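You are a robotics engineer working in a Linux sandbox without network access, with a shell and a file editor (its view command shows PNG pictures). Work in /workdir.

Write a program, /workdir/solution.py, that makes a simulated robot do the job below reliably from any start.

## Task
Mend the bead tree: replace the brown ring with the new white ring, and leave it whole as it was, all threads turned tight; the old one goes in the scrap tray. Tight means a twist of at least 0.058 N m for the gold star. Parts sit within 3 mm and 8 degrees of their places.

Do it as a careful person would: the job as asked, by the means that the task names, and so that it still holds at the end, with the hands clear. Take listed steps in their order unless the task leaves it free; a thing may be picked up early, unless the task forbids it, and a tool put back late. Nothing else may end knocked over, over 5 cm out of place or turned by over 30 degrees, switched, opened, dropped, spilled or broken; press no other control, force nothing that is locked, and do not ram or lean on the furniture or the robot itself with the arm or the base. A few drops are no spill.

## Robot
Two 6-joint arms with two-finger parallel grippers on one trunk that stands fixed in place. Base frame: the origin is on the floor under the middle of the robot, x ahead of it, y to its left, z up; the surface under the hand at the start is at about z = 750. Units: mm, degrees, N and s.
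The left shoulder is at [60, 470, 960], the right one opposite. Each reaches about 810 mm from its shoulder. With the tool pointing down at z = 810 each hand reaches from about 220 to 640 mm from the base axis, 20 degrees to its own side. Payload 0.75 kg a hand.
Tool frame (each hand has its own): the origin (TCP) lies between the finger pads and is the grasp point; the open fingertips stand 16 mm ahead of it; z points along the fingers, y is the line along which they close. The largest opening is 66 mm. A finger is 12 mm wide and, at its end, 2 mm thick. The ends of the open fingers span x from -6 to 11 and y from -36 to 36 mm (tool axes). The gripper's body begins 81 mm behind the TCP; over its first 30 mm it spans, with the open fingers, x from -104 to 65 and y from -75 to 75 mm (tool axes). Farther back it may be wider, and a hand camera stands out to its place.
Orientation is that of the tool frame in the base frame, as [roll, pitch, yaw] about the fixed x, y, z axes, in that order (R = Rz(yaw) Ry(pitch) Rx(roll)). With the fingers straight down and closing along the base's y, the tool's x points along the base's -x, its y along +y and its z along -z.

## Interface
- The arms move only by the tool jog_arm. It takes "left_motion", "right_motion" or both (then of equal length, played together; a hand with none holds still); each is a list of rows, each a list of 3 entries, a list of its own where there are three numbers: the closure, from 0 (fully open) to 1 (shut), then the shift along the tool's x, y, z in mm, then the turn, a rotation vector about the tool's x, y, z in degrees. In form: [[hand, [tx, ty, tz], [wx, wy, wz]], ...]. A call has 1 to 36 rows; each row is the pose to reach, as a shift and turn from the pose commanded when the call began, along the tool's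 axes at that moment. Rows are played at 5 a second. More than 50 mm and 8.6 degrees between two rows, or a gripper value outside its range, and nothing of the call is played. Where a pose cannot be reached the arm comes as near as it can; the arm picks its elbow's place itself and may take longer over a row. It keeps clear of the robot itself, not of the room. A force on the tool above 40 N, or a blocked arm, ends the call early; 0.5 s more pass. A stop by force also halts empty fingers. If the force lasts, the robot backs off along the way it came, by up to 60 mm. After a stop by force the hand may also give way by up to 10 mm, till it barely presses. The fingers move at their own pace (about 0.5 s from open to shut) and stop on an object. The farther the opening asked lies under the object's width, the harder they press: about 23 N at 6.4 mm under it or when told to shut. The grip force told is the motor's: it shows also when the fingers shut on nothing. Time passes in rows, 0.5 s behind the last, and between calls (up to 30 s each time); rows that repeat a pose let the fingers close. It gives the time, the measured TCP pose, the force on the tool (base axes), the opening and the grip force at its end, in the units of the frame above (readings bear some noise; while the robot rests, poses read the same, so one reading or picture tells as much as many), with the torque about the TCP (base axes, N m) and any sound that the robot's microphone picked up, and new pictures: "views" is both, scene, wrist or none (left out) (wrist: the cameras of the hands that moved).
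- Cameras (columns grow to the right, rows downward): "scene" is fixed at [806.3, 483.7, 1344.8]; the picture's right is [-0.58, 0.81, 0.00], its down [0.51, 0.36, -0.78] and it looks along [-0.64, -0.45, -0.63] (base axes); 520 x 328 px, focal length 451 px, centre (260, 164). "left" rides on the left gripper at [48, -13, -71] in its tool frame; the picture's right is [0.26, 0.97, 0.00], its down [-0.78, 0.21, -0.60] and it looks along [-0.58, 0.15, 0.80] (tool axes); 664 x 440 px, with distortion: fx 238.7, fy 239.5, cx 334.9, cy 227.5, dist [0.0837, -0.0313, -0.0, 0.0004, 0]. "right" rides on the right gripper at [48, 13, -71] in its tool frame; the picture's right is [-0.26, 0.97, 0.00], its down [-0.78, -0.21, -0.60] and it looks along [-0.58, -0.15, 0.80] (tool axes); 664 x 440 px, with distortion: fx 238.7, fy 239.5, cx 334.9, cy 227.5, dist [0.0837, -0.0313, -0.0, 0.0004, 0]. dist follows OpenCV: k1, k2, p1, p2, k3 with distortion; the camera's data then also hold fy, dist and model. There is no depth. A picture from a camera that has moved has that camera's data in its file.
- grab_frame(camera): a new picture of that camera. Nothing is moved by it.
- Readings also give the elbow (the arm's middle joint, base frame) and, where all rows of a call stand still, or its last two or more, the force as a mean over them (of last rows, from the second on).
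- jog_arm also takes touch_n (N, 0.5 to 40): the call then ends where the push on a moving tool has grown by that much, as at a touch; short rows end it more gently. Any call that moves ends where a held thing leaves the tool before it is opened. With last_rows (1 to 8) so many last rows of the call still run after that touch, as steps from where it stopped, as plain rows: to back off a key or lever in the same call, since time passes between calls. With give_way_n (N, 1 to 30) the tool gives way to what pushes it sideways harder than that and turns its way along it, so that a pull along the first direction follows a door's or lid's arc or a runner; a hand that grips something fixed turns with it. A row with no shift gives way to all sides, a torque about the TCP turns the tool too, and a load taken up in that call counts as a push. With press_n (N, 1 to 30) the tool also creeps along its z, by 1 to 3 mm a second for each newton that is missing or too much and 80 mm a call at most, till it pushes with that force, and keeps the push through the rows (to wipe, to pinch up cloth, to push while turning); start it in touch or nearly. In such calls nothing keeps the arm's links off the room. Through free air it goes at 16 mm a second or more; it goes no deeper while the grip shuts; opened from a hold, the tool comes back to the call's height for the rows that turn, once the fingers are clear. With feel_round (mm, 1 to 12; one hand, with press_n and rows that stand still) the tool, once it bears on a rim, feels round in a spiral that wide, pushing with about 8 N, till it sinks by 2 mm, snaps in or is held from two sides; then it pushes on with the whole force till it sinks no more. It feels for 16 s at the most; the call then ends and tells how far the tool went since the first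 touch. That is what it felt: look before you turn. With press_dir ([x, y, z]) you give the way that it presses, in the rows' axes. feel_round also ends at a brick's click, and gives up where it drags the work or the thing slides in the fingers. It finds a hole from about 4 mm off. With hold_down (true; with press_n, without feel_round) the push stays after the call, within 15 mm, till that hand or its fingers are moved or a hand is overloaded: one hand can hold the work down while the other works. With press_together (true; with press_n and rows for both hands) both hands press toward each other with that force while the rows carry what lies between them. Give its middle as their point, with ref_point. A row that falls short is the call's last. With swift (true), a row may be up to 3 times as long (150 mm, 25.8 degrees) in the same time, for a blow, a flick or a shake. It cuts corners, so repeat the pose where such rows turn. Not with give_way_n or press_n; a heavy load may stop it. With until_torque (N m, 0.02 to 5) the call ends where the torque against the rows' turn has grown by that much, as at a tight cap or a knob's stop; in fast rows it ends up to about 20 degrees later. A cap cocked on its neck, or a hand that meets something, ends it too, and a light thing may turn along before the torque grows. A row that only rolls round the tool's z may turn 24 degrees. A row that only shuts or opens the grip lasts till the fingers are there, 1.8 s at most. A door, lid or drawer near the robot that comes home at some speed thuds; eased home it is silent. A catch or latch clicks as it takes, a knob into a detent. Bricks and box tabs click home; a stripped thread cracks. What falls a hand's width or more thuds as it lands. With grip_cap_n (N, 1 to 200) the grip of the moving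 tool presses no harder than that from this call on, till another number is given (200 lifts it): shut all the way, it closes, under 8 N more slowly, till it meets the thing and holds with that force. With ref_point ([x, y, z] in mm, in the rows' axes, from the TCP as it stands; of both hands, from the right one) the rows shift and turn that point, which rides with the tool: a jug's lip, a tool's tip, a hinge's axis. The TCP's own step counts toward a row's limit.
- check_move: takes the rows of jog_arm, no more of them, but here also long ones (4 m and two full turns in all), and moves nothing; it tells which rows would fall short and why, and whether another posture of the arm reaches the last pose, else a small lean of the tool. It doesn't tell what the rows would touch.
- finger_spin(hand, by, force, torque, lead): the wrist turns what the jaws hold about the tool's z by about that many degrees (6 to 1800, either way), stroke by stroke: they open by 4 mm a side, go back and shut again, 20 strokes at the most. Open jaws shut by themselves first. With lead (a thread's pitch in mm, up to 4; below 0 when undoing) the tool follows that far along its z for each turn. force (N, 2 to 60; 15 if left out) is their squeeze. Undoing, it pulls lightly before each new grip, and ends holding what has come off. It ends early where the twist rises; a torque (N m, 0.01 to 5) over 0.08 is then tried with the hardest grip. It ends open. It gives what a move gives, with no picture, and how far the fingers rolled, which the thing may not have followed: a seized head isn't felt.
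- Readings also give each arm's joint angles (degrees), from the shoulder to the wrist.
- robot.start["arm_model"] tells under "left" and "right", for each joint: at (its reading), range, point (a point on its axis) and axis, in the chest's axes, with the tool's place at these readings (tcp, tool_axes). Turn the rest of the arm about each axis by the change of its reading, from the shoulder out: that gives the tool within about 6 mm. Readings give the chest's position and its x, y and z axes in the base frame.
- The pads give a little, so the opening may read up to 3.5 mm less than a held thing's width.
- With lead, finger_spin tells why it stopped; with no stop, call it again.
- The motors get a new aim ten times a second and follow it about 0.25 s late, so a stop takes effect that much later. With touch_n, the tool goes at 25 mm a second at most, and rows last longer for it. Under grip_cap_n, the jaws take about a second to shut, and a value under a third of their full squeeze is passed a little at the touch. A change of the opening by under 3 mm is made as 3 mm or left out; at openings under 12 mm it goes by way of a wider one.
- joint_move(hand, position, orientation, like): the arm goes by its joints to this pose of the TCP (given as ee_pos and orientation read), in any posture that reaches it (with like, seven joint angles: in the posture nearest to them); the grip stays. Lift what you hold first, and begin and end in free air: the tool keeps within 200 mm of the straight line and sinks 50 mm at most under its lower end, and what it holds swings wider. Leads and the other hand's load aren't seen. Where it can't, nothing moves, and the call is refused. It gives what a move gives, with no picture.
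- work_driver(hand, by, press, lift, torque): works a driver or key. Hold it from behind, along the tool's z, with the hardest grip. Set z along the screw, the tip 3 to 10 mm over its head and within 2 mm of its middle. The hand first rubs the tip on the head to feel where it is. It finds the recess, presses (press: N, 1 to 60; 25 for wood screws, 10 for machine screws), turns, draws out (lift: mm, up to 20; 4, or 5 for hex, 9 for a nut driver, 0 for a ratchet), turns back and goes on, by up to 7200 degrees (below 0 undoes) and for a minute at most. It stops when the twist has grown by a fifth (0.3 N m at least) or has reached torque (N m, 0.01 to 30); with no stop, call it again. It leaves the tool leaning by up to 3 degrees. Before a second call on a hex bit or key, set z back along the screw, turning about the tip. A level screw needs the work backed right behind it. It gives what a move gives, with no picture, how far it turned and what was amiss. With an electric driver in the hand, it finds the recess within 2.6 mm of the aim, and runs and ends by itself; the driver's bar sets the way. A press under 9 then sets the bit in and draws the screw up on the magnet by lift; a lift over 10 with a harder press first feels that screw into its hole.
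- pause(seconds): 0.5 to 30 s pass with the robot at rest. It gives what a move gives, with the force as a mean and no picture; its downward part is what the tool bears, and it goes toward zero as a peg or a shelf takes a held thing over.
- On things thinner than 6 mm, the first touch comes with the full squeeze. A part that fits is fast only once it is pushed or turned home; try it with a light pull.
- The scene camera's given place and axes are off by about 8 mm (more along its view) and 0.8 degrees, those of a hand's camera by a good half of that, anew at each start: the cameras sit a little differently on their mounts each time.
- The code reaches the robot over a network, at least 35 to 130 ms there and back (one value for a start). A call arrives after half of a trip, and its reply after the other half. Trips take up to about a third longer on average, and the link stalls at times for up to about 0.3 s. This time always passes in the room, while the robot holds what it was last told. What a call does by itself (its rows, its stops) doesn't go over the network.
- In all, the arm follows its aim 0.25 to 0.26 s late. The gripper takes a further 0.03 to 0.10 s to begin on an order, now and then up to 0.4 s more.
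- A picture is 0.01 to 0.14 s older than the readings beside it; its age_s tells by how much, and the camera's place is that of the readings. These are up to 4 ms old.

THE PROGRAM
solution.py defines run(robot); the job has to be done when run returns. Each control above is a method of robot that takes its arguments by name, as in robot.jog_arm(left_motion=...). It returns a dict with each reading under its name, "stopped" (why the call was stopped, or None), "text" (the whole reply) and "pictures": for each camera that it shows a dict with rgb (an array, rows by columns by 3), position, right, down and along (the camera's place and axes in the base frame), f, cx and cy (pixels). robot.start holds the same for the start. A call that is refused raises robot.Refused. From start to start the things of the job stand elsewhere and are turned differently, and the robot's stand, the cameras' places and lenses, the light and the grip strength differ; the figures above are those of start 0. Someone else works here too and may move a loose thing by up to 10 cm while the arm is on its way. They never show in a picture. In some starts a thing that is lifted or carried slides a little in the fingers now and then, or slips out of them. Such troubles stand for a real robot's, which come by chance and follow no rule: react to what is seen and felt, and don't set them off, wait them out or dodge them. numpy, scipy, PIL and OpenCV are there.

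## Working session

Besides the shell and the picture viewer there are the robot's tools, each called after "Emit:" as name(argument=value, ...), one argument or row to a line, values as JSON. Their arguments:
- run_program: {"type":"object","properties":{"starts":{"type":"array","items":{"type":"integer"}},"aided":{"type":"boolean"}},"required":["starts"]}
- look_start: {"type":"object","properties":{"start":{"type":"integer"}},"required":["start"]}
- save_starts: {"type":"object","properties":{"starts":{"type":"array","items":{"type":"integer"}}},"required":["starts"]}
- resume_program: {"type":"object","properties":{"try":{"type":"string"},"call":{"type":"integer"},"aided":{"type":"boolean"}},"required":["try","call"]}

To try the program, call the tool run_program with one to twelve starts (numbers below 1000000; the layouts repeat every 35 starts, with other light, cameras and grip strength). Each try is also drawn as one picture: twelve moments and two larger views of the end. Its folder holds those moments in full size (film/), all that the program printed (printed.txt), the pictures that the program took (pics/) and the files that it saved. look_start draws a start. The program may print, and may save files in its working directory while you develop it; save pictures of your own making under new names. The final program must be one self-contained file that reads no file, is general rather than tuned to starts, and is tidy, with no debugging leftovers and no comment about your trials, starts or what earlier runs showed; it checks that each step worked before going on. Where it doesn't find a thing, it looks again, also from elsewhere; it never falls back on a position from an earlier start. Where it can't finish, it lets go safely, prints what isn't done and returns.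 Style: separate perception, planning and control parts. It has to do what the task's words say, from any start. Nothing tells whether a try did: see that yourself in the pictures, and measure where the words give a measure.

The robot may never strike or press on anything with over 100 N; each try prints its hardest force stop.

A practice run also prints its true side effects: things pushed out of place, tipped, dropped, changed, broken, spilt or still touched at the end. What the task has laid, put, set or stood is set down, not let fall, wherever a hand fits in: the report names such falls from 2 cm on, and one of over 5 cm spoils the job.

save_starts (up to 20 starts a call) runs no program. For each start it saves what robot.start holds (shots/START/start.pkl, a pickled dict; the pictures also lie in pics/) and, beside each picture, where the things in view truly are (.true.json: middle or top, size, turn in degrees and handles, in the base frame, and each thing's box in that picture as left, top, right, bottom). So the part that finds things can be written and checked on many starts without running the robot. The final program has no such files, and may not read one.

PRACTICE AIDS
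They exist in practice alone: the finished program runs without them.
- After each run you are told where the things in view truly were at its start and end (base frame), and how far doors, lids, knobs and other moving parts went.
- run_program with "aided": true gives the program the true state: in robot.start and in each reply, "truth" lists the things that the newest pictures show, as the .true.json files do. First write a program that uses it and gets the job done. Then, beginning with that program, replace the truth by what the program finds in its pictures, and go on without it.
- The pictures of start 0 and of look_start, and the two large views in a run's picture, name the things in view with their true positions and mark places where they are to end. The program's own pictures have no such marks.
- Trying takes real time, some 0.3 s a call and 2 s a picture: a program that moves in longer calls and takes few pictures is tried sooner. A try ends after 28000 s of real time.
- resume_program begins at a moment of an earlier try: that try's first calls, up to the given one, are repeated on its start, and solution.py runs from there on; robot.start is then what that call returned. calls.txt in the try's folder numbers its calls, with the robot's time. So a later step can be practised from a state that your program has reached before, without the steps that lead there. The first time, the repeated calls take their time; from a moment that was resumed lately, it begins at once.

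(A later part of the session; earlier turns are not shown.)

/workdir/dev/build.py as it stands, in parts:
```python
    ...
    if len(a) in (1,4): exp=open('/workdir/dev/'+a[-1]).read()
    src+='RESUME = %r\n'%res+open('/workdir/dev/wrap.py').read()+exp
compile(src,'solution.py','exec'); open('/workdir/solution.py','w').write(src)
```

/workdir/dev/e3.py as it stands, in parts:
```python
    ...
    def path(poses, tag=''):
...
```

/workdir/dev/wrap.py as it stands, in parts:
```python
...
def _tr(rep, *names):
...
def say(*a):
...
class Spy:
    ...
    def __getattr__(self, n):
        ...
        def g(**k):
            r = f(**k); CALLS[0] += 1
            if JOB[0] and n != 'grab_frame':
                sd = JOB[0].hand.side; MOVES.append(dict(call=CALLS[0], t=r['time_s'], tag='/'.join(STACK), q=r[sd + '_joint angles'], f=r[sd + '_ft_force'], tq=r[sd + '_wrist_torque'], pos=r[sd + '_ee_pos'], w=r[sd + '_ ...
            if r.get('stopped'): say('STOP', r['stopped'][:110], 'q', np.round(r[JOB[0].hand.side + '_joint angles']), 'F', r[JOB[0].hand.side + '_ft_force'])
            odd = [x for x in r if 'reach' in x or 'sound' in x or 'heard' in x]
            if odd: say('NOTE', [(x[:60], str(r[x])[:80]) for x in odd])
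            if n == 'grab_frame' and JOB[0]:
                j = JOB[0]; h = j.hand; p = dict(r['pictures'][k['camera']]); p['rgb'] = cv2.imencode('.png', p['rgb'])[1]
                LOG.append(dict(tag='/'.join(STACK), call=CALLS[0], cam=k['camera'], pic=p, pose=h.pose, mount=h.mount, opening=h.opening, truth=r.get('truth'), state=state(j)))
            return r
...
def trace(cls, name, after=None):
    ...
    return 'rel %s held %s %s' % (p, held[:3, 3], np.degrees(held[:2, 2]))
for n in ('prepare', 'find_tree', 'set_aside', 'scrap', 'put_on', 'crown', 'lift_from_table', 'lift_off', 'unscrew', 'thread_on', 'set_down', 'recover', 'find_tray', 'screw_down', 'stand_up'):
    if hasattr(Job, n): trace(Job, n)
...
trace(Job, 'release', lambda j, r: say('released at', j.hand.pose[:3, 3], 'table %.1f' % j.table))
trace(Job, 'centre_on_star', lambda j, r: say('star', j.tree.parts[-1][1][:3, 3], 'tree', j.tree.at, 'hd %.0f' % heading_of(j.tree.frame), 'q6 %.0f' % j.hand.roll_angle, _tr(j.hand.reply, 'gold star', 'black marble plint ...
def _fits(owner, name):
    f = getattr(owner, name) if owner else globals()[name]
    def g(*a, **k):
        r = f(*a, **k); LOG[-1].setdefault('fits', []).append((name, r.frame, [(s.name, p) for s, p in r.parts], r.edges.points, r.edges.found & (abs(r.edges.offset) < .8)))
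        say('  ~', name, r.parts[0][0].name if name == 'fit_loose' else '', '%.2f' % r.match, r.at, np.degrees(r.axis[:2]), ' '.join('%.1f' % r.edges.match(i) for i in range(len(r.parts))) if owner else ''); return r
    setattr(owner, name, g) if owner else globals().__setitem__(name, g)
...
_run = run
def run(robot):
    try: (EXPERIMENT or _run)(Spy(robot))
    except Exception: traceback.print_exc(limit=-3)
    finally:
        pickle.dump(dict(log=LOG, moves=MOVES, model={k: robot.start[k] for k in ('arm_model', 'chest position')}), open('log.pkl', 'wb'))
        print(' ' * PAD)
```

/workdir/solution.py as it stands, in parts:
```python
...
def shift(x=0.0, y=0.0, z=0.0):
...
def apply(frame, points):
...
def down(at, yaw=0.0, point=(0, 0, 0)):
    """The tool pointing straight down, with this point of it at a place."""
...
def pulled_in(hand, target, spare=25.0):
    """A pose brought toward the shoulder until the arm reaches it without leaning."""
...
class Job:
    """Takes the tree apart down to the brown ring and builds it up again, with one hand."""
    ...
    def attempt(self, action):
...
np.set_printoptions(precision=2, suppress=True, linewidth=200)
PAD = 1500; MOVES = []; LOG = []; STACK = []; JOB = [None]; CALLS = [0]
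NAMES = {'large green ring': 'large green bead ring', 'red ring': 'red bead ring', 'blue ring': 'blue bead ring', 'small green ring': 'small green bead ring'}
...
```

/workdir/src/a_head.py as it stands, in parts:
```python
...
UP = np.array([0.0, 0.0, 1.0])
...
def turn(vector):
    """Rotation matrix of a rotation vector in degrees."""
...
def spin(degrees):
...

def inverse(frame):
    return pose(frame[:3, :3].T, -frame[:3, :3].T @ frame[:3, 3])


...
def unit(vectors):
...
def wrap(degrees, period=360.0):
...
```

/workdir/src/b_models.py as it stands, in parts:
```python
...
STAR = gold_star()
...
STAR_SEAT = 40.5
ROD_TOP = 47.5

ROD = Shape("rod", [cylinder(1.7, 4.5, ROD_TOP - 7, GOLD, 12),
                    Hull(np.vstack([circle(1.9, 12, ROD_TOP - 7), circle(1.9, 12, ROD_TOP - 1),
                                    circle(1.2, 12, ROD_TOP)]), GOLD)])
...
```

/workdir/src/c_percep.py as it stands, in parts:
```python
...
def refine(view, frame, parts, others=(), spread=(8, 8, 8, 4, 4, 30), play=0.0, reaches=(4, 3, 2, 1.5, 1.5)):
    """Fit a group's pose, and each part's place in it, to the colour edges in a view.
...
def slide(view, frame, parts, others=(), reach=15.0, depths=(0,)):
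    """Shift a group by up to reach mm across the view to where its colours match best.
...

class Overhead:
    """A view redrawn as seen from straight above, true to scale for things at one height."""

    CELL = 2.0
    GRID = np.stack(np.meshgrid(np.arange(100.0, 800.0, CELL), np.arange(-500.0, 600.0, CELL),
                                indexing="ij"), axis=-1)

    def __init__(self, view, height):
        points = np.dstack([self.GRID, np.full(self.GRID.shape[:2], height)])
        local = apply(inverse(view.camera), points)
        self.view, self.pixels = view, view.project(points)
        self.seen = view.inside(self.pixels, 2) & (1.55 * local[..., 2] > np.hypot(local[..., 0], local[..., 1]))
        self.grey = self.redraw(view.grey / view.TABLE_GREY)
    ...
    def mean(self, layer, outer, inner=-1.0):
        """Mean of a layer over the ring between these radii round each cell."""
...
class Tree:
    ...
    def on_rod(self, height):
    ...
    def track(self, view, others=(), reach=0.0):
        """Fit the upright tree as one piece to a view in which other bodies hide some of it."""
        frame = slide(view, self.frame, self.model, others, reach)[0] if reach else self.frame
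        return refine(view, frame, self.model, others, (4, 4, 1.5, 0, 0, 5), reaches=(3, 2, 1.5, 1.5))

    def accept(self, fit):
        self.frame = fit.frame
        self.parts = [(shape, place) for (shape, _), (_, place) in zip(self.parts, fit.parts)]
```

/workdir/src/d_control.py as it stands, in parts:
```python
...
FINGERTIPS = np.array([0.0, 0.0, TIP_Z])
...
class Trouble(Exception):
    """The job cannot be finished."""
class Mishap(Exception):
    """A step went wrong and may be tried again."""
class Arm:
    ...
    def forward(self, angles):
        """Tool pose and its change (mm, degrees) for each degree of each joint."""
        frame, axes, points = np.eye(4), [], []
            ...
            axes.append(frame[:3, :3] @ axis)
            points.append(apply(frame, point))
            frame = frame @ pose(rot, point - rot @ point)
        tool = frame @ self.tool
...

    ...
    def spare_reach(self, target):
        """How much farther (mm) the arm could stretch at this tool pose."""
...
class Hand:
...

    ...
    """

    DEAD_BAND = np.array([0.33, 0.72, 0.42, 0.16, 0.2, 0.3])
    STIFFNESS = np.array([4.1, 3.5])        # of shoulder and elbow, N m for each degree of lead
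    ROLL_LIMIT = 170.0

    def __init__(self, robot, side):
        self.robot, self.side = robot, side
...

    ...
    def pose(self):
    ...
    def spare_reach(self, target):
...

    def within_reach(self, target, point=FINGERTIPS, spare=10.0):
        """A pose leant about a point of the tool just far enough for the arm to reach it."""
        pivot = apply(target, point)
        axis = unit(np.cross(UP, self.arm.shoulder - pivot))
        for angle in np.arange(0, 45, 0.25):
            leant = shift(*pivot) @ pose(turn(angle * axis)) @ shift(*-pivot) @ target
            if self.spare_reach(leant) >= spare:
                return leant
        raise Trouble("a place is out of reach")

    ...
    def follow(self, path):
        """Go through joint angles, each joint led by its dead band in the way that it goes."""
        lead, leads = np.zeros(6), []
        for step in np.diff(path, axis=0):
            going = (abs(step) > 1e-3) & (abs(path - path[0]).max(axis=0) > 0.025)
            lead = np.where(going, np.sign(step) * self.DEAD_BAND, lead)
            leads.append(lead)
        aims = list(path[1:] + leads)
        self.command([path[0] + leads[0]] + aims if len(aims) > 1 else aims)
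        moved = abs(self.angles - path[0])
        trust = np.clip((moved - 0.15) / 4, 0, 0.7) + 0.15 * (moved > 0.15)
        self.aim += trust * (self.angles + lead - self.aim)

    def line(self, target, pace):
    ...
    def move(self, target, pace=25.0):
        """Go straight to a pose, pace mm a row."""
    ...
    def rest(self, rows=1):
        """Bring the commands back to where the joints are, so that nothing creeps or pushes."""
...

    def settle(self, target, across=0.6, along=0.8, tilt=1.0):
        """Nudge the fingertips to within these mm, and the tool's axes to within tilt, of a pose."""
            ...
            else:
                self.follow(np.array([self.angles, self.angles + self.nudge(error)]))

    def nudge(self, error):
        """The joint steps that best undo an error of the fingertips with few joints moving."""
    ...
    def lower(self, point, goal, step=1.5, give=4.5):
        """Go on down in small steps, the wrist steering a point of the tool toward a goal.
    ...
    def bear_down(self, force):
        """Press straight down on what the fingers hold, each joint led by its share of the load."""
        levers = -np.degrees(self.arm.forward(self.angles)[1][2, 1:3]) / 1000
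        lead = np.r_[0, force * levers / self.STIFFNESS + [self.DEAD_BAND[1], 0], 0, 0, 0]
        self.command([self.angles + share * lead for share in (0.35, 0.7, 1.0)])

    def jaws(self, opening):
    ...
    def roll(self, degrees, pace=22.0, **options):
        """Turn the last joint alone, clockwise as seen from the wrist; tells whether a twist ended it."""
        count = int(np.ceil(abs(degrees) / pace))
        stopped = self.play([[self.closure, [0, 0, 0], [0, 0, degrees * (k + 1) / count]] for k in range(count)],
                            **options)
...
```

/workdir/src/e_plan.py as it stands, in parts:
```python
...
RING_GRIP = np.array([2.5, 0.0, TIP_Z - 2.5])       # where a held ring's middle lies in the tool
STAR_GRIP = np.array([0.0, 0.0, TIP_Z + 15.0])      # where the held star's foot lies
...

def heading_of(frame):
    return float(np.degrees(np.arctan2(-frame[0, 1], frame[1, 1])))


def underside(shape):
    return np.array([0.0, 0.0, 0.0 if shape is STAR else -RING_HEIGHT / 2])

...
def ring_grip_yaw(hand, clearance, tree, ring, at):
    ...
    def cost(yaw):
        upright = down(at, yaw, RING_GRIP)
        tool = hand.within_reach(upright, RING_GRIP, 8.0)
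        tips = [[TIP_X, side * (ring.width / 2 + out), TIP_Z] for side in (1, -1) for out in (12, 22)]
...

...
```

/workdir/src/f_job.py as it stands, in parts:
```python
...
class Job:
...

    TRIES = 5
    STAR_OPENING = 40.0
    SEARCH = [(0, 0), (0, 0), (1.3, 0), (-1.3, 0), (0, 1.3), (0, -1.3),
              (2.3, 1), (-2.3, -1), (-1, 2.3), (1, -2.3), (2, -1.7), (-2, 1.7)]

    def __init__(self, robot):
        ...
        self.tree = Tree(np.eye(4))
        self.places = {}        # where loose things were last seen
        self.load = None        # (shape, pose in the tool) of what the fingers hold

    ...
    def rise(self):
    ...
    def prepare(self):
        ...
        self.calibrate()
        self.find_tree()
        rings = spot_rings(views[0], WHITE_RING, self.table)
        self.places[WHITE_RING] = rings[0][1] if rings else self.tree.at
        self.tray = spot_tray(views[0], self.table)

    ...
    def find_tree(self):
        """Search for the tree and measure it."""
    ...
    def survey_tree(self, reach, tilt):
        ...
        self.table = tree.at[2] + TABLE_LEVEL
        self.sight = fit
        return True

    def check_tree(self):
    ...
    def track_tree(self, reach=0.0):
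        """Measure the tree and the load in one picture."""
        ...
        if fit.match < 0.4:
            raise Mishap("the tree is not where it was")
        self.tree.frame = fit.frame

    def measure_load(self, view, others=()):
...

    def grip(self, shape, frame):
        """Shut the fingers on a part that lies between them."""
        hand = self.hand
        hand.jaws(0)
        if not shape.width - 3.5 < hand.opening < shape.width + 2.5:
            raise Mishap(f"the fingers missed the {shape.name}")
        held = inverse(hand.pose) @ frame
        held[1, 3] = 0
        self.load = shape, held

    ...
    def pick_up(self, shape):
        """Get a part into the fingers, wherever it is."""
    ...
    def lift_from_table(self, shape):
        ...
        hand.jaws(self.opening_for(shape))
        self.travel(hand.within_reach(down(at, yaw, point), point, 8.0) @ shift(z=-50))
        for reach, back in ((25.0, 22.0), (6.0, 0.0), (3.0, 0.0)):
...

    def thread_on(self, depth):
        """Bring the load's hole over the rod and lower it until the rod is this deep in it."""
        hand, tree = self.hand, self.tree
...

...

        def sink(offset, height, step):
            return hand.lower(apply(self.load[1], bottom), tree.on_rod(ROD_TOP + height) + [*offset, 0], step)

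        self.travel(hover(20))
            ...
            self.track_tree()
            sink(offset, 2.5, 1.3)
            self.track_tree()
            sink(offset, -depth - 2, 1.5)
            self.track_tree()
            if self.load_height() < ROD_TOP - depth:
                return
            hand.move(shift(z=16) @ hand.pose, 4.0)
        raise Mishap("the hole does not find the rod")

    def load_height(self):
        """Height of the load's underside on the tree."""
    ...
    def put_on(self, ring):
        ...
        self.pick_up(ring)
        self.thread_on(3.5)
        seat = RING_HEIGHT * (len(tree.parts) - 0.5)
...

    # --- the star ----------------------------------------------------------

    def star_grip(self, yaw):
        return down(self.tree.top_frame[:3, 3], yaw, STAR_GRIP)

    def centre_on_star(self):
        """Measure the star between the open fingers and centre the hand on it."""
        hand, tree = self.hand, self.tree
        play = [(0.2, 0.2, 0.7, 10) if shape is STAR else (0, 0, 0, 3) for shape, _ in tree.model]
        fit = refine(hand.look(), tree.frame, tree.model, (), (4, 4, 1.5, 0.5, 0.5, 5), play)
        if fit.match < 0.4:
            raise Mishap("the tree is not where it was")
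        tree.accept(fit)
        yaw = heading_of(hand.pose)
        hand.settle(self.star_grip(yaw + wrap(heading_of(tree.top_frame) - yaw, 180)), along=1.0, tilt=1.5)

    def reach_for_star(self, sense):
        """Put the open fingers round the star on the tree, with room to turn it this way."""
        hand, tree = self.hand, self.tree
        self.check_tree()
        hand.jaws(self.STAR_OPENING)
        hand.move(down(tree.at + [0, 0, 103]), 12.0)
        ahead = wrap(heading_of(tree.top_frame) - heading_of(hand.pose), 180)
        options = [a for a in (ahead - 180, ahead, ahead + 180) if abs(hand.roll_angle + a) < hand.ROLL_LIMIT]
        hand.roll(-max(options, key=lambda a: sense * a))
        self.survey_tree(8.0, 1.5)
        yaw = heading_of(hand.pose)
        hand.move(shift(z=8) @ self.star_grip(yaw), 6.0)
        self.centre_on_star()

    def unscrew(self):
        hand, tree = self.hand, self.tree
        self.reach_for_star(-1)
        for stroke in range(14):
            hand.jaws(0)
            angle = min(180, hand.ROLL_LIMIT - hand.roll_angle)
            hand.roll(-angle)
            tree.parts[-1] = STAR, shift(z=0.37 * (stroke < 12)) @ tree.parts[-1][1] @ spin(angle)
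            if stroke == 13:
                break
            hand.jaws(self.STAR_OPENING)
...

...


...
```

```bash
cd /workdir && cat > /tmp/a.py <<'E'
import pickle,numpy as np,glob
np.set_printoptions(precision=2,suppress=True,linewidth=220)
fs=sorted(glob.glob('runs/018_*/d.pkl'))
for r,f in enumerate(fs):
    D=pickle.load(open(f,'rb'))
    for p in range(2):
        d=D[70*p:70*p+70]; out=[]
        for j in range(6):
            dq=d[:,3,j]-d[:,0,j]; lead=d[:,2,j]-d[:,3,j]; da=d[:,2,j]-d[:,1,j]
            up=lead[(dq>0.08)&(da>0)]; dn=lead[(dq<-0.08)&(da<0)]
            out.append('c%+.2f w%.2f s%.2f'%((up.mean()+dn.mean())/2,(up.mean()-dn.mean())/2,(up.std()+dn.std())/2))
        print(f[9:16],p,' | '.join(out))
d=pickle.load(open(fs[1],'rb'))[:70]
for k in range(0,58): print(k,'daim',(d[k,2]-d[k,1])[[0,1,2,4]],'dq',(d[k,3]-d[k,0])[[0,1,2,4]],'lead',(d[k,2]-d[k,3])[[0,1,2,4]])
E
python3 /tmp/a.py
```

```text
start1/ 0 c+0.18 w0.36 s0.13 | c+0.10 w0.79 s0.20 | c-0.32 w0.28 s0.49 | c+0.14 w0.09 s0.09 | c+0.24 w0.10 s0.29 | c+0.13 w0.36 s0.12
start1/ 1 c-0.05 w0.33 s0.09 | c-0.01 w0.65 s0.12 | c-0.00 w0.38 s0.15 | c+0.05 w0.06 s0.11 | c-0.16 w0.12 s0.21 | c+0.05 w0.27 s0.23
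start11 0 c-0.04 w0.31 s0.07 | c+0.22 w0.66 s0.44 | c-1.07 w0.35 s0.61 | c-0.01 w0.12 s0.10 | c+0.54 w0.07 s0.36 | c+0.04 w0.27 s0.10
start11 1 c+0.39 w0.36 s0.19 | c-0.08 w0.59 s0.20 | c-0.31 w0.52 s0.22 | c-0.23 w0.07 s0.17 | c+0.17 w0.08 s0.23 | c+0.34 w0.25 s0.24
start15 0 c+0.06 w0.25 s0.08 | c-0.56 w0.63 s0.35 | c+1.33 w0.11 s0.48 | c-0.06 w0.09 s0.14 | c-0.83 w-0.04 s0.27 | c+0.07 w0.31 s0.14
start15 1 c-0.33 w0.25 s0.11 | c+0.10 w0.59 s0.10 | c-0.20 w0.42 s0.13 | c-0.11 w0.16 s0.20 | c+0.14 w0.11 s0.17 | c-0.04 w0.20 s0.25
0 daim [-0.06 -0.1   0.08 -0.04] dq [-0.01 -0.16  0.79 -0.72] lead [-0.06 -0.87 -0.24  0.29]
1 daim [-0.06 -0.1   0.08 -0.04] dq [-0.    0.03 -0.09  0.2 ] lead [-0.12 -1.   -0.06  0.05]
2 daim [-0.06 -0.1   0.08 -0.04] dq [ 0.   -0.02 -0.    0.01] lead [-0.18 -1.08  0.02 -0.  ]
3 daim [-0.06 -0.1   0.08 -0.04] dq [ 0.   -0.04  0.02  0.04] lead [-0.24 -1.14  0.08 -0.08]
4 daim [-0.06 -0.1   0.08 -0.04] dq [-0.01 -0.3   0.2  -0.4 ] lead [-0.29 -0.94 -0.04  0.28]
5 daim [-0.06 -0.1   0.08 -0.04] dq [-0.01 -0.   -0.04  0.05] lead [-0.35 -1.04  0.08  0.19]
6 daim [-0.06 -0.1   0.08 -0.04] dq [-0.01 -0.34  0.42 -0.19] lead [-0.4  -0.8  -0.26  0.34]
7 daim [-0.06 -0.1   0.08 -0.04] dq [-0.05 -0.15  0.03  0.06] lead [-0.4  -0.75 -0.2   0.24]
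8 daim [-0.06 -0.1   0.08 -0.04] dq [-0.06 -0.01  0.    0.01] lead [-0.4  -0.84 -0.13  0.2 ]
9 daim [-0.06 -0.1   0.08 -0.04] dq [-0.01 -0.34  0.39 -0.25] lead [-0.45 -0.6  -0.43  0.41]
10 daim [ 0.12  0.2  -0.16  0.08] dq [-0.02 -0.11  0.3  -0.11] lead [-0.31 -0.29 -0.89  0.6 ]
11 daim [ 0.12  0.2  -0.16  0.08] dq [ 0.   -0.03  0.11 -0.27] lead [-0.19 -0.06 -1.16  0.95]
12 daim [ 0.12  0.2  -0.16  0.08] dq [-0.   -0.02  0.46 -0.23] lead [-0.07  0.16 -1.78  1.26]
13 daim [ 0.12  0.2  -0.16  0.08] dq [ 0.01  0.12 -0.87  1.12] lead [ 0.04  0.25 -1.07  0.22]
14 daim [ 0.12  0.2  -0.16  0.08] dq [-0.03 -0.01 -0.1   0.02] lead [ 0.19  0.46 -1.13  0.28]
15 daim [ 0.12  0.2  -0.16  0.08] dq [ 0.04 -0.03  0.03 -0.09] lead [ 0.27  0.69 -1.32  0.45]
16 daim [ 0.12  0.2  -0.16  0.08] dq [ 0.18  0.31 -0.84  0.31] lead [ 0.21  0.58 -0.64  0.23]
17 daim [ 0.12  0.2  -0.16  0.08] dq [ 0.13  0.08 -0.07 -0.01] lead [ 0.21  0.7  -0.73  0.32]
18 daim [ 0.12  0.2  -0.16  0.08] dq [ 0.12  0.51 -0.71  0.37] lead [ 0.21  0.4  -0.18  0.02]
19 daim [ 0.12  0.2  -0.16  0.08] dq [ 0.12  0.06 -0.09 -0.08] lead [ 0.21  0.54 -0.25  0.18]
20 daim [-0.12 -0.2   0.16 -0.08] dq [-0.   -0.07  0.2  -0.22] lead [ 0.09  0.4  -0.29  0.32]
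21 daim [-0.12 -0.2   0.16 -0.08] dq [-0.01 -0.    0.18 -0.09] lead [-0.02  0.21 -0.31  0.34]
22 daim [-0.12 -0.2   0.16 -0.08] dq [ 0.01  0.06 -0.02  0.19] lead [-0.16 -0.06 -0.13  0.07]
23 daim [-0.12 -0.2   0.16 -0.08] dq [-0.02 -0.1   0.52 -0.39] lead [-0.26 -0.15 -0.49  0.38]
24 daim [-0.12 -0.2   0.16 -0.08] dq [-0.01  0.02  0.   -0.01] lead [-0.37 -0.37 -0.33  0.31]
25 daim [-0.12 -0.2   0.16 -0.08] dq [-0.04 -0.07  0.31 -0.1 ] lead [-0.44 -0.5  -0.49  0.32]
26 daim [-0.12 -0.2   0.16 -0.08] dq [-0.17 -0.22  0.4  -0.27] lead [-0.4  -0.47 -0.73  0.51]
27 daim [-0.12 -0.2   0.16 -0.08] dq [-0.16 -0.11  0.1   0.  ] lead [-0.35 -0.56 -0.66  0.43]
28 daim [-0.12 -0.2   0.16 -0.08] dq [-0.11 -0.02 -0.04  0.15] lead [-0.36 -0.75 -0.46  0.2 ]
29 daim [-0.12 -0.2   0.16 -0.08] dq [-0.16 -0.07  0.04  0.  ] lead [-0.32 -0.88 -0.34  0.12]
30 daim [ 0.12  0.2  -0.16  0.08] dq [ 0.01 -0.15  0.07  0.  ] lead [-0.21 -0.53 -0.56  0.2 ]
31 daim [ 0.12  0.2  -0.16  0.08] dq [-0.02  0.02 -0.07  0.03] lead [-0.08 -0.35 -0.66  0.24]
32 daim [ 0.12  0.2  -0.16  0.08] dq [-0.01 -0.01  0.   -0.08] lead [ 0.06 -0.13 -0.82  0.4 ]
33 daim [ 0.12  0.2  -0.16  0.08] dq [ 0.01  0.02 -0.08  0.18] lead [ 0.16  0.05 -0.9   0.3 ]
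34 daim [ 0.12  0.2  -0.16  0.08] dq [ 0.02 -0.02  0.05 -0.04] lead [ 0.26  0.27 -1.1   0.42]
35 daim [ 0.12  0.2  -0.16  0.08] dq [ 0.02 -0.01  0.02 -0.16] lead [ 0.36  0.48 -1.28  0.67]
36 daim [ 0.12  0.2  -0.16  0.08] dq [ 0.11  0.07 -0.3   0.27] lead [ 0.36  0.61 -1.14  0.48]
37 daim [ 0.12  0.2  -0.16  0.08] dq [ 0.17 -0.   -0.19  0.27] lead [ 0.31  0.81 -1.11  0.28]
38 daim [ 0.12  0.2  -0.16  0.08] dq [ 0.11  0.02 -0.02 -0.09] lead [ 0.32  0.99 -1.25  0.45]
39 daim [ 0.12  0.2  -0.16  0.08] dq [ 0.24  0.24 -0.18  0.11] lead [ 0.2   0.96 -1.23  0.42]
40 daim [-0.8   0.76  0.13  0.52] dq [-0.24  1.21 -0.81  1.12] lead [-0.36  0.51 -0.29 -0.18]
41 daim [-0.13 -1.22  0.69 -0.67] dq [-0.07 -0.37  1.42 -1.59] lead [-0.43 -0.35 -1.03  0.74]
42 daim [-0.03  0.93 -1.01  0.32] dq [-0.04  0.16 -1.13  0.89] lead [-0.42  0.42 -0.91  0.17]
43 daim [-0.01 -1.18  0.2   0.5 ] dq [-0.01 -0.45  0.44 -0.39] lead [-0.42 -0.31 -1.16  1.06]
44 daim [-0.29 -0.49 -0.07 -0.43] dq [-0.39  0.02 -0.23  0.35] lead [-0.32 -0.83 -1.01  0.28]
45 daim [ 1.25  0.23 -0.08  0.17] dq [ 0.62 -0.26  0.22 -0.24] lead [ 0.31 -0.33 -1.31  0.7 ]
46 daim [-0.92  0.99  0.22 -1.07] dq [-0.04 -0.27  0.79 -1.23] lead [-0.57  0.93 -1.87  0.86]
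47 daim [ 0.07  0.21 -0.11  0.83] dq [-0.08 -0.03  0.58  0.03] lead [-0.43  1.17 -2.56  1.66]
48 daim [0.1  0.55 0.17 0.28] dq [-0.    0.01 -0.01  0.74] lead [-0.33  1.71 -2.39  1.19]
49 daim [ 0.04 -0.59  0.24 -0.79] dq [-0.02 -0.   -0.   -0.68] lead [-0.26  1.12 -2.15  1.08]
50 daim [-0.12  0.4  -0.76  0.58] dq [ 0.    0.08 -0.19  0.42] lead [-0.39  1.45 -2.71  1.24]
51 daim [ 0.03  0.15 -0.27  0.41] dq [-0.01  0.26 -0.97  0.83] lead [-0.35  1.34 -2.01  0.83]
52 daim [-0.16 -0.    0.76 -0.63] dq [-0.05  0.19 -0.1  -0.23] lead [-0.46  1.14 -1.15  0.43]
53 daim [ 0.11 -0.36  0.21 -0.83] dq [ 0.01 -0.02  0.29 -0.88] lead [-0.37  0.8  -1.23  0.47]
54 daim [ 0.68  0.34 -0.57  1.15] dq [ 0.16 -0.07  0.22 -0.03] lead [ 0.15  1.21 -2.02  1.66]
55 daim [-0.53 -0.13  0.22  0.24] dq [ 0.02  0.04 -0.03  0.52] lead [-0.4   1.05 -1.77  1.38]
56 daim [-0.15 -0.07 -0.53 -0.68] dq [ 0.    0.07 -0.17 -0.09] lead [-0.55  0.91 -2.14  0.79]
57 daim [ 0.    0.19  1.06 -0.09] dq [-0.05 -0.04  0.06  0.07] lead [-0.49  1.14 -1.14  0.63]
```

```bash
cd /workdir && python3 - <<'E'
p='src/d_control.py'; s=open(p).read()
s=s.replace("DEAD_BAND = np.array([0.33, 0.72, 0.42, 0.16, 0.2, 0.3])","DEAD_BAND = np.array([0.27, 0.54, 0.36, 0.08, 0.08, 0.22])")
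s=s.replace("""        moved = abs(self.angles - path[0])
        trust = np.clip((moved - 0.15) / 4, 0, 0.7) + 0.15 * (moved > 0.15)
        self.aim += trust * (self.angles + lead - self.aim)
""","""        self.aim += 0.7 * (lead != 0) * (self.angles + lead - self.aim)
""")
s=s.replace("across=0.6, along=0.8, tilt=1.0","across=0.7, along=1.2, tilt=1.0")
s=s.replace("self.angles + self.nudge(error)]","self.angles + 0.8 * self.nudge(error)]")
open(p,'w').write(s)
E
cat > dev/exp.py <<'E'
def EXPERIMENT(robot):
    j = Job(robot); j.attempt(j.prepare); h = j.hand; rng = np.random.default_rng(1); out = []
    for at in (j.tree.at + [0, 0, 112], j.tree.at + [-30, 60, 112]):
        base = pulled_in(h, down(at), 12); N = []; E = []; M = []; R = []
        for k in range(8):
            t = shift(*rng.normal(size=3) * 2) @ base
            h.move(shift(*rng.normal(size=2) * 2, 12) @ t, 10); h.move(t, 6.0); c = CALLS[0]
            err = lambda: apply(t, FINGERTIPS) - apply(h.pose, FINGERTIPS)
            M.append(err()); h.settle(t); N.append(CALLS[0] - c); E.append(err()); h.rest(3); R.append(err())
        rms = lambda a: np.sqrt(np.mean(np.square(a), 0))
        out.append(f'spare {h.spare_reach(base):.0f} calls {N} move {rms(M)} mean {np.mean(M,0)} settle {rms(E)} after rest {rms(R)}')
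    print('\n'.join(out))
E
python3 dev/build.py exp.py; sed -i 's/^PAD = 1500/PAD = 1100/' solution.py
```

```text
(no output)
```

Emit:
run_program(
  starts=[11,1],
  aided=true,
)

```text
start 11: the program ran to its end; ended at 138 s after 137 calls; force stops 0; side effects: none; picture: runs/019_start11/film.png
truly, at the start (base frame, mm): large green bead ring middle [540.0, 120.0, 788.0], turned -90.0 degrees; white ring middle [484.0, 328.0, 754.0], turned 60.0 degrees; red bead ring middle [540.0, 120.0, 806.0], turned -90.0 degrees; blue bead ring middle [540.0, 120.0, 815.0], turned -90.0 degrees; small green bead ring middle [540.0, 120.0, 824.0], turned -90.0 degrees; gold star middle [540.0, 120.0, 845.0], turned -90.0 degrees; brown ring middle [540.0, 120.0, 797.0], turned -90.0 degrees; scrap tray top [460.0, -30.0, 754.0], turned -90.0 degrees; scrap tray middle [460.0, -30.0, 760.0], turned -90.0 degrees; black marble plinth middle [540.0, 120.0, 793.0], turned -90.0 degrees; bead spoon middle [635.0, 30.0, 757.0], turned -85.0 degrees; zip bag with fine gold chain middle [689.0, -208.0, 751.0], turned -90.0 degrees
truly, at the end (base frame, mm): large green bead ring middle [540.0, 120.0, 788.0], turned -90.0 degrees; white ring middle [484.0, 328.0, 754.0], turned 60.0 degrees; red bead ring middle [540.0, 120.0, 806.0], turned -90.0 degrees; blue bead ring middle [540.0, 120.0, 815.0], turned -90.0 degrees; small green bead ring middle [540.0, 120.0, 824.0], turned -90.0 degrees; gold star middle [540.0, 120.0, 845.0], turned -90.0 degrees; brown ring middle [540.0, 120.0, 797.0], turned -90.0 degrees; scrap tray top [460.0, -30.0, 754.0], turned -90.0 degrees; black marble plinth middle [540.0, 120.0, 793.0], turned -90.0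 degrees; bead sorting dish middle [670.0, 170.0, 763.0], turned -90.0 degrees; bead spoon middle [635.0, 30.0, 757.0], turned -85.0 degrees; steel weighing cup middle [710.0, 275.0, 770.0], turned -90.0 degrees; scrap tray middle [460.0, -30.0, 760.0], turned -90.0 degrees; gram scale middle [698.0, 400.0, 761.0], turned -90.0 degrees; big-eye needle middle [784.0, -17.0, 860.0], turned -120.0 degrees; pearl stringing needle middle [792.0, -11.0, 831.0], turned -120.0 degrees
truly, parts that move: tare key slides from 0 (shut) to 2 (open) mm: -0 at the start, -0 to -0 on the way, -0 at the end
   0    0  prepare
  11   13   mount left [ 44.33 -10.69 -67.35]
  11   13   find_tree
  15   17       ~ survey  0.77 [542.9  128.12 783.91] [-0.02 -2.67] 0.8 0.9 0.7 0.8 0.9 0.7
  15   17    survey True [542.85 122.28 784.28] lean [-2.67  0.02  0.  ] off [-0.26  0.13 -0.6  -0.01  0.06  0.07 -0.05  0.02  0.15 -0.13  0.25 -0.03] black m [540, 120, 793] y-90 t0
  19   20       ~ survey  0.81 [542.72 122.59 784.88] [0.4  0.02] 0.8 0.8 0.7 0.8 0.8 0.8
  19   20    survey True [543.49 122.62 784.99] lean [-2.66 -0.38 -0.01] off [ 0.18  0.19 -0.34  0.08  0.26  0.1   0.09  0.06  0.14 -0.04 -0.12 -0.14] black m [540, 120, 793] y-90 t0
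spare 13 calls [3, 10, 2, 2, 2, 6, 5, 12] move [0.92 1.08 3.93] mean [-0.38  0.35 -2.61] settle [0.32 0.46 0.73] after rest [0.51 0.67 1.45]
spare 46 calls [2, 2, 3, 7, 8, 2, 2, 2] move [1.33 1.32 3.36] mean [-0.39  0.52 -2.51] settle [0.39 0.27 0.73] after rest [1.06 0.69 0.77]

start 1: the program ran to its end; ended at 108 s after 109 calls; force stops 0; side effects: none; picture: runs/019_start1/film.png
truly, at the start (base frame, mm): large green bead ring middle [390.0, 70.0, 788.0], turned -90.0 degrees; white ring middle [250.0, 236.0, 754.0], turned 118.0 degrees; red bead ring middle [390.0, 70.0, 806.0], turned -90.0 degrees; blue bead ring middle [390.0, 70.0, 815.0], turned -90.0 degrees; small green bead ring middle [390.0, 70.0, 824.0], turned -90.0 degrees; gold star middle [390.0, 70.0, 845.0], turned -90.0 degrees; brown ring middle [390.0, 70.0, 797.0], turned -90.0 degrees; scrap tray top [310.0, -80.0, 754.0], turned -90.0 degrees; tare key middle [494.0, 309.0, 768.0], slid to -0.0 (shut 0.0, open 2.0); scrap tray middle [310.0, -80.0, 760.0], turned -90.0 degrees; black marble plinth middle [390.0, 70.0, 793.0], turned -90.0 degrees; steel weighing cup middle [560.0, 225.0, 770.0], turned -90.0 degrees; bead sorting dish middle [520.0, 120.0, 763.0], turned -90.0 degrees; gram scale middle [548.0, 350.0, 761.0], turned -90.0 degrees; bead spoon middle [485.0, -20.0, 757.0], turned -85.0 degrees; big-eye needle middle [634.0, -67.0, 860.0], turned -120.0 degrees
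truly, at the end (base frame, mm): large green bead ring middle [390.0, 70.0, 788.0], turned -90.0 degrees; white ring middle [250.0, 236.0, 754.0], turned 118.0 degrees; red bead ring middle [390.0, 70.0, 806.0], turned -90.0 degrees; blue bead ring middle [390.0, 70.0, 815.0], turned -90.0 degrees; small green bead ring middle [390.0, 70.0, 824.0], turned -90.0 degrees; gold star middle [390.0, 70.0, 845.0], turned -90.0 degrees; brown ring middle [390.0, 70.0, 797.0], turned -90.0 degrees; scrap tray top [310.0, -80.0, 754.0], turned -90.0 degrees; black marble plinth middle [390.0, 70.0, 793.0], turned -90.0 degrees; bead sorting dish middle [520.0, 120.0, 763.0], turned -90.0 degrees; steel weighing cup middle [560.0, 225.0, 770.0], turned -90.0 degrees; bead spoon middle [485.0, -20.0, 757.0], turned -85.0 degrees; tare key middle [494.0, 309.0, 768.0], slid to -0.0 (shut 0.0, open 2.0); scrap tray middle [310.0, -80.0, 760.0], turned -90.0 degrees; gram scale middle [548.0, 350.0, 761.0], turned -90.0 degrees; navy gift box lid middle [510.0, -435.0, 777.0], turned -90.0 degrees
truly, parts that move: tare key slides from 0 (shut) to 2 (open) mm: -0 at the start, -0 to -0 on the way, -0 at the end; zip bag with fine gold chain mouth turns from -60 (shut) to 60 (open) degrees: -0 at the start, -0 to -0 on the way, -0 at the end
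   0    0  prepare
  11   12   mount left [ 47.94 -10.92 -70.27]
  11   12   find_tree
  15   16       ~ survey  0.77 [389.72  79.41 782.82] [ 1.05 -1.69] 0.8 0.8 0.7 0.8 0.9 0.8
  15   16    survey True [392.05  75.64 783.23] lean [-1.69 -1.05  0.  ] off [ 0.01 -0.03 -0.43 -0.04  0.19  0.01  0.06  0.    0.22 -0.06 -0.02  0.04] black m [390, 70, 793] y-90 t0
  19   20       ~ survey  0.78 [392.08  75.69 783.87] [0.3  0.26] 0.8 0.8 0.7 0.8 0.8 0.7
  19   20    survey True [392.62  76.14 783.94] lean [-1.44 -1.35 -0.01] off [ 0.15  0.18 -0.31  0.01  0.31  0.14  0.1   0.08  0.2  -0.   -0.16 -0.15] black m [390, 70, 793] y-90 t0
spare 66 calls [3, 2, 1, 7, 3, 3, 2, 2] move [0.94 0.6  3.44] mean [-0.06  0.17 -1.9 ] settle [0.42 0.29 0.64] after rest [0.63 0.61 0.8 ]
spare 129 calls [1, 4, 3, 3, 4, 2, 2, 0] move [1.28 0.9  2.14] mean [ 0.09  0.15 -1.94] settle [0.24 0.28 0.62] after rest [0.22 0.44 0.49]
```

```bash
cd /workdir && grep -h spare runs/019_*/printed.txt
```

```text
spare 66 calls [3, 2, 1, 7, 3, 3, 2, 2] move [0.94 0.6  3.44] mean [-0.06  0.17 -1.9 ] settle [0.42 0.29 0.64] after rest [0.63 0.61 0.8 ]
spare 129 calls [1, 4, 3, 3, 4, 2, 2, 0] move [1.28 0.9  2.14] mean [ 0.09  0.15 -1.94] settle [0.24 0.28 0.62] after rest [0.22 0.44 0.49]
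spare 13 calls [3, 10, 2, 2, 2, 6, 5, 12] move [0.92 1.08 3.93] mean [-0.38  0.35 -2.61] settle [0.32 0.46 0.73] after rest [0.51 0.67 1.45]
spare 46 calls [2, 2, 3, 7, 8, 2, 2, 2] move [1.33 1.32 3.36] mean [-0.39  0.52 -2.51] settle [0.39 0.27 0.73] after rest [1.06 0.69 0.77]
```

```bash
cd /workdir && python3 - <<'E'
p='src/d_control.py'; s=open(p).read()
s=s.replace("""        lead, leads = np.zeros(6), []
        for step in np.diff(path, axis=0):
            going = (abs(step) > 1e-3) & (abs(path - path[0]).max(axis=0) > 0.025)
            lead = np.where(going, np.sign(step) * self.DEAD_BAND, lead)
""","""        band = self.DEAD_BAND * (0.8 if len(path) > 2 else 1.0)     # a joint under way sticks less
        lead, leads = np.zeros(6), []
        for step in np.diff(path, axis=0):
            going = (abs(step) > 1e-3) & (abs(path - path[0]).max(axis=0) > 0.025)
            lead = np.where(going, np.sign(step) * band, lead)
""")
s=s.replace("""    def within_reach(self, target, point=FINGERTIPS, spare=10.0):
        \"\"\"A pose leant about a point of the tool just far enough for the arm to reach it.\"\"\"
        pivot = apply(target, point)
        axis = unit(np.cross(UP, self.arm.shoulder - pivot))
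        for angle in np.arange(0, 45, 0.25):
            leant = shift(*pivot) @ pose(turn(angle * axis)) @ shift(*-pivot) @ target
            if self.spare_reach(leant) >= spare:
""","""    def within_reach(self, target, point=FINGERTIPS, hinge=None):
        \"\"\"A pose leant about a point of the tool (and a given axis) until the arm reaches it.\"\"\"
        pivot = apply(target, point)
        axis = unit(np.cross(UP, self.arm.shoulder - pivot))
        if hinge is not None:
            axis = hinge * np.sign(hinge @ axis)
        for angle in np.arange(0, 45, 0.25):
            leant = shift(*pivot) @ pose(turn(angle * axis)) @ shift(*-pivot) @ target
            if self.spare_reach(leant) >= self.SPARE_REACH:
""")
s=s.replace("""    ROLL_LIMIT = 170.0
""","""    ROLL_LIMIT = 170.0
    SPARE_REACH = 10.0      # a straighter arm reads its own friction as a great force
""")
s=s.replace("lead = np.r_[0, force * levers / self.STIFFNESS + [self.DEAD_BAND[1], 0], 0, 0, 0]","lead = np.r_[0, force * levers / self.STIFFNESS + [1.3 * self.DEAD_BAND[1], 0], 0, 0, 0]")
s=s.replace("""        count = int(np.ceil(abs(degrees) / pace))
        stopped""","""        count = int(abs(degrees) / pace) + 1
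        stopped""")
open(p,'w').write(s)

p='src/e_plan.py'; s=open(p).read()
s=s.replace("hand.within_reach(upright, RING_GRIP, 8.0)","hand.within_reach(upright, RING_GRIP)")
open(p,'w').write(s)

p='src/b_models.py'; s=open(p).read()
s=s.replace("ROD_TOP = 47.5\n","ROD_TOP = 47.5\nSTAR_FREE = 45.3        # where the star's foot rests when its thread has run out\nPITCH = 0.74\n")
open(p,'w').write(s)

p='src/c_percep.py'; s=open(p).read()
s=s.replace("\n\n\n\nclass Overhead","\n\nclass Overhead")
s=s.replace("""    def accept(self, fit):""","""    def turn_star(self, degrees):
        \"\"\"Take note that the star was turned clockwise, down its thread.\"\"\"
        place = self.parts[-1][1]
        height = np.clip(place[2, 3] - PITCH * degrees / 360, STAR_SEAT, STAR_FREE)
        self.parts[-1] = STAR, shift(z=height) @ spin(heading_of(place) - degrees)

    def accept(self, fit):""")
s=s.replace("""        frame = slide(view, self.frame, self.model, others, reach)[0] if reach else self.frame
        return refine(view, frame, self.model, others, (4, 4, 1.5, 0, 0, 5), reaches=(3, 2, 1.5, 1.5))
""","""        frames = [self.frame] + ([slide(view, self.frame, self.model, others, reach)[0]] if reach else [])
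        play = [(0, 0, 0, 8 if shape is STAR else 0) for shape, _ in self.model]
        fits = [refine(view, frame, self.model, others, (4, 4, 1.5, 0, 0, 5), play, (3, 2, 1.5, 1.5))
                for frame in frames]
        return max(fits, key=lambda fit: fit.match)
""")
open(p,'w').write(s)

p='src/a_head.py'; s=open(p).read()
s=s.replace("def inverse(frame):",'''def heading_of(frame):
    """How far a level pose is turned about the vertical."""
    return float(np.degrees(np.arctan2(-frame[0, 1], frame[1, 1])))


def inverse(frame):''')
open(p,'w').write(s)
p='src/e_plan.py'; s=open(p).read()
s=s.replace('''def heading_of(frame):
    return float(np.degrees(np.arctan2(-frame[0, 1], frame[1, 1])))


''','')
open(p,'w').write(s)

p='src/f_job.py'; s=open(p).read()
s=s.replace(", point, 8.0)",", point)")
s=s.replace("""            raise Mishap("the tree is not where it was")
        self.tree.frame = fit.frame
""","""            raise Mishap("the tree is not where it was")
        self.tree.accept(fit)
""")
s=s.replace("""        def sink(offset, height, step):
            return hand.lower(apply(self.load[1], bottom), tree.on_rod(ROD_TOP + height) + [*offset, 0], step)
""","""        def sink(offset, height, give):
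            hand.lower(apply(self.load[1], bottom), tree.on_rod(ROD_TOP + height) + [*offset, 0], 1.4, give)
""")
s=s.replace("def thread_on(self, depth):\n        \"\"\"Bring the load's hole over the rod and lower it until the rod is this deep in it.\"\"\"",
 "def thread_on(self, depth, taken):\n        \"\"\"Lower the load's hole this deep onto the rod, at one place after another until it has taken.\"\"\"")
s=s.replace("""            sink(offset, 2.5, 1.3)
            self.track_tree()
            sink(offset, -depth - 2, 1.5)
            self.track_tree()
            if self.load_height() < ROD_TOP - depth:
                return
            hand.move(shift(z=16) @ hand.pose, 4.0)
""","""            sink(offset, 2.5, 12.0)
            self.track_tree()
            sink(offset, -depth, 5.5)
            self.track_tree(5.0)
            if taken():
                return
            hand.move(shift(z=ROD_TOP + 14 - self.load_height()) @ hand.pose, 4.0)
""")
s=s.replace("self.thread_on(3.5)","self.thread_on(5.5, lambda: self.load_height() < ROD_TOP - 3.5)")
i=s.index("    # --- the star ---"); k=s.index("def run(robot):")
s=s[:i]+'''    # --- the star ----------------------------------------------------------

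    def star_grip(self, yaw=0.0):
        """The tool upright over the rod, with the fingertips at the foot of the star's plate."""
        return down(self.tree.on_rod(self.tree.parts[-1][1][2, 3]), yaw, STAR_GRIP)

    def reach_for_star(self):
        """Bring the open fingers down round the star on the tree."""
        self.check_tree()
        self.hand.jaws(self.STAR_OPENING)
        self.hand.move(shift(z=12) @ self.star_grip(), 10.0)
        self.track_tree(8.0)
        self.hand.move(self.star_grip(), 5.0)

    def take_star(self, sense):
        """Centre on the star and shut the fingers on it; returns how far it can be turned this way."""
        hand, tree = self.hand, self.tree
        hand.move(hand.pose @ spin(wrap(heading_of(hand.pose)))) if False else hand.roll_to_yaw(0.0)
        self.track_tree(6.0)
        hand.settle(self.star_grip(heading_of(hand.pose)), across=0.8, along=1.5, tilt=0.8)
        angle = hand.roll_angle + wrap(heading_of(tree.top_frame) - heading_of(hand.pose), 180)
        options = [a for a in angle + np.arange(-360, 361, 180) if abs(a) < hand.ROLL_LIMIT]
        hand.roll(hand.roll_angle - max(options, key=lambda a: sense * a))
        self.pinch(STAR)
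        return hand.ROLL_LIMIT + sense * hand.roll_angle

    def turn_star(self, degrees, **options):
        """Turn the star clockwise, pressing so that the plinth stays put; tells whether a twist ended it."""
        hand = self.hand
        before = hand.roll_angle
        hand.bear_down(self.PRESS)
        stopped = hand.roll(degrees, **options)
        hand.rest(2)
        self.tree.turn_star(before - hand.roll_angle)
        return stopped

    def star_lifts(self):
        """Pull lightly at the pinched star: it becomes the load if it comes away from the rod."""
        hand, tree = self.hand, self.tree
        star, start = tree.parts[-1], hand.pose
        self.load = STAR, inverse(start) @ tree.top_frame
        tree.parts.pop()
        hand.move(shift(z=7) @ start, 2.0)
        self.track_tree(5.0)
        if self.load_height() > STAR_FREE + 3:
            return True
        tree.parts.append(star)
        self.load = None
        hand.move(start, 2.0)
        return False

    def draw_tree_near(self):
        """Slide the tree by its star toward the shoulder, if the upright hand barely reaches it."""
        hand, tree = self.hand, self.tree
        if hand.spare_reach(self.star_grip()) > hand.SPARE_REACH + 2:
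            return
        self.reach_for_star()
        self.track_tree()
        upright = self.star_grip(wrap(heading_of(tree.top_frame), 180))
        hand.settle(hand.within_reach(upright, hinge=upright[:3, 1]))
        self.pinch(STAR)
        way = pulled_in(hand, upright, hand.SPARE_REACH + 12)[:3, 3] - upright[:3, 3]
        hand.move(shift(*way) @ hand.pose, 3.0)
        tree.frame = shift(*way) @ tree.frame
        hand.jaws(self.STAR_OPENING)

    def unscrew(self):
        hand, tree = self.hand, self.tree
        self.check_tree()
        self.draw_tree_near()
        self.reach_for_star()
        for _ in range(self.STROKES):
            self.turn_star(-self.take_star(-1))
            if tree.parts[-1][1][2, 3] >= STAR_FREE and self.star_lifts():
                hand.move(shift(z=8) @ hand.pose, 3.0)
                return
            hand.jaws(self.STAR_OPENING)
        raise Trouble("the star does not come off")

    def start_thread(self):
        """Turn the star on the tip of the rod, back and then forward; tells whether the thread holds it."""
        hand, tree = self.hand, self.tree
        if self.load_height() > ROD_TOP + 1:
            return False
        hand.roll(hand.roll_angle - hand.ROLL_LIMIT)
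        heading = heading_of(inverse(tree.frame) @ hand.pose @ self.load[1])
        tree.parts.append((STAR, shift(z=STAR_FREE) @ spin(heading)))
        self.load = None
        self.turn_star(2 * hand.ROLL_LIMIT)
        if not self.star_lifts():
            return True
        hand.roll_to_yaw(0.0)
        return False

    def crown(self):
        hand, tree = self.hand, self.tree
        if tree.top is STAR:
            self.reach_for_star()
        else:
            self.check_tree()
            self.pick_up(STAR)
            self.thread_on(4.0, self.start_thread)
        snug = False
        for _ in range(self.STROKES):
            hand.jaws(self.STAR_OPENING)
            room = self.take_star(1)
            if not snug:
                snug = self.turn_star(room, pace=12.0, until_torque=self.SNUG)
            elif self.turn_star(90.0, pace=3.0, until_torque=self.TIGHT):
                break
            else:
                snug = False
        else:
            raise Trouble("the star does not get tight")
        way = (self.home - tree.at) * [1, 1, 0]
        if np.linalg.norm(way) > 8:
            hand.move(pulled_in(hand, shift(*way) @ hand.pose, hand.SPARE_REACH), 3.0)
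        hand.jaws(self.STAR_OPENING)
        self.rise()
        self.check_tree()


'''+s[k:]
s=s.replace("hand.move(hand.pose @ spin(wrap(heading_of(hand.pose)))) if False else hand.roll_to_yaw(0.0)","hand.roll_to_yaw(0.0)")
s=s.replace('''    def grip(self, shape, frame):
        """Shut the fingers on a part that lies between them."""
        hand = self.hand
        hand.jaws(0)
        if not shape.width - 3.5 < hand.opening < shape.width + 2.5:
            raise Mishap(f"the fingers missed the {shape.name}")
        held = inverse(hand.pose) @ frame
''','''    def pinch(self, shape):
        self.hand.jaws(0)
        if not shape.width - 3.5 < self.hand.opening < shape.width + 2.5:
            raise Mishap(f"the fingers missed the {shape.name}")

    def grip(self, shape, frame):
        """Shut the fingers on a part that lies between them, and take it as the load."""
        self.pinch(shape)
        held = inverse(self.hand.pose) @ frame
''')
s=s.replace("""    STAR_OPENING = 40.0
""","""    STROKES = 30
    STAR_OPENING = 40.0
    PRESS = 8.0             # N on the star while it is turned
    SNUG, TIGHT = 0.08, 0.14        # N m
""")
s=s.replace("""        self.find_tree()
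        rings = spot_rings""","""        self.find_tree()
        self.home = self.tree.at
        rings = spot_rings""")
s=s.replace("        self.sight = fit\n","")
s=s.replace("""        self.places = {} ""","""        self.home = None        # where the tree stood at first
        self.tray = None
        self.places = {} """)
open(p,'w').write(s)

p='src/d_control.py'; s=open(p).read()
s=s.rstrip('\n')+'''

    def roll_to_yaw(self, yaw):
        angle = wrap(self.roll_angle + yaw - heading_of(self.pose))
        if abs(angle - self.roll_angle) > 3:
            self.roll(self.roll_angle - angle)
'''
open(p,'w').write(s)

p='dev/wrap.py'; s=open(p).read()
i=s.index("trace(Job, 'centre_on_star'"); k=s.index("def _fits")
s=s[:i]+'''trace(Job, 'turn_star', lambda j, r, d: say('turned %.0f' % d, r, 'z %.1f' % j.tree.parts[-1][1][2, 3], 'hd %.0f' % heading_of(j.tree.frame), 'q6 %.0f' % j.hand.roll_angle, _tr(j.hand.reply, 'gold star', 'black marble plinth')))
trace(Job, 'star_lifts', lambda j, r: say('lifts', r))
'''+s[k:]
s=s.replace("'screw_down', 'stand_up'","'draw_tree_near', 'start_thread', 'stand_up'")
s=s.replace("if r.get('stopped'): say('STOP', r['stopped'][:110]","if r.get('stopped'): say('STOP', r['stopped'][:130]")
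open(p,'w').write(s)
E
cat > dev/exp.py <<'E'
def EXPERIMENT(robot):
    j = Job(robot); j.attempt(j.prepare); j.attempt(partial(j.set_aside, STAR)); j.attempt(j.crown)
E
python3 dev/build.py exp.py
```

```text
(no output)
```

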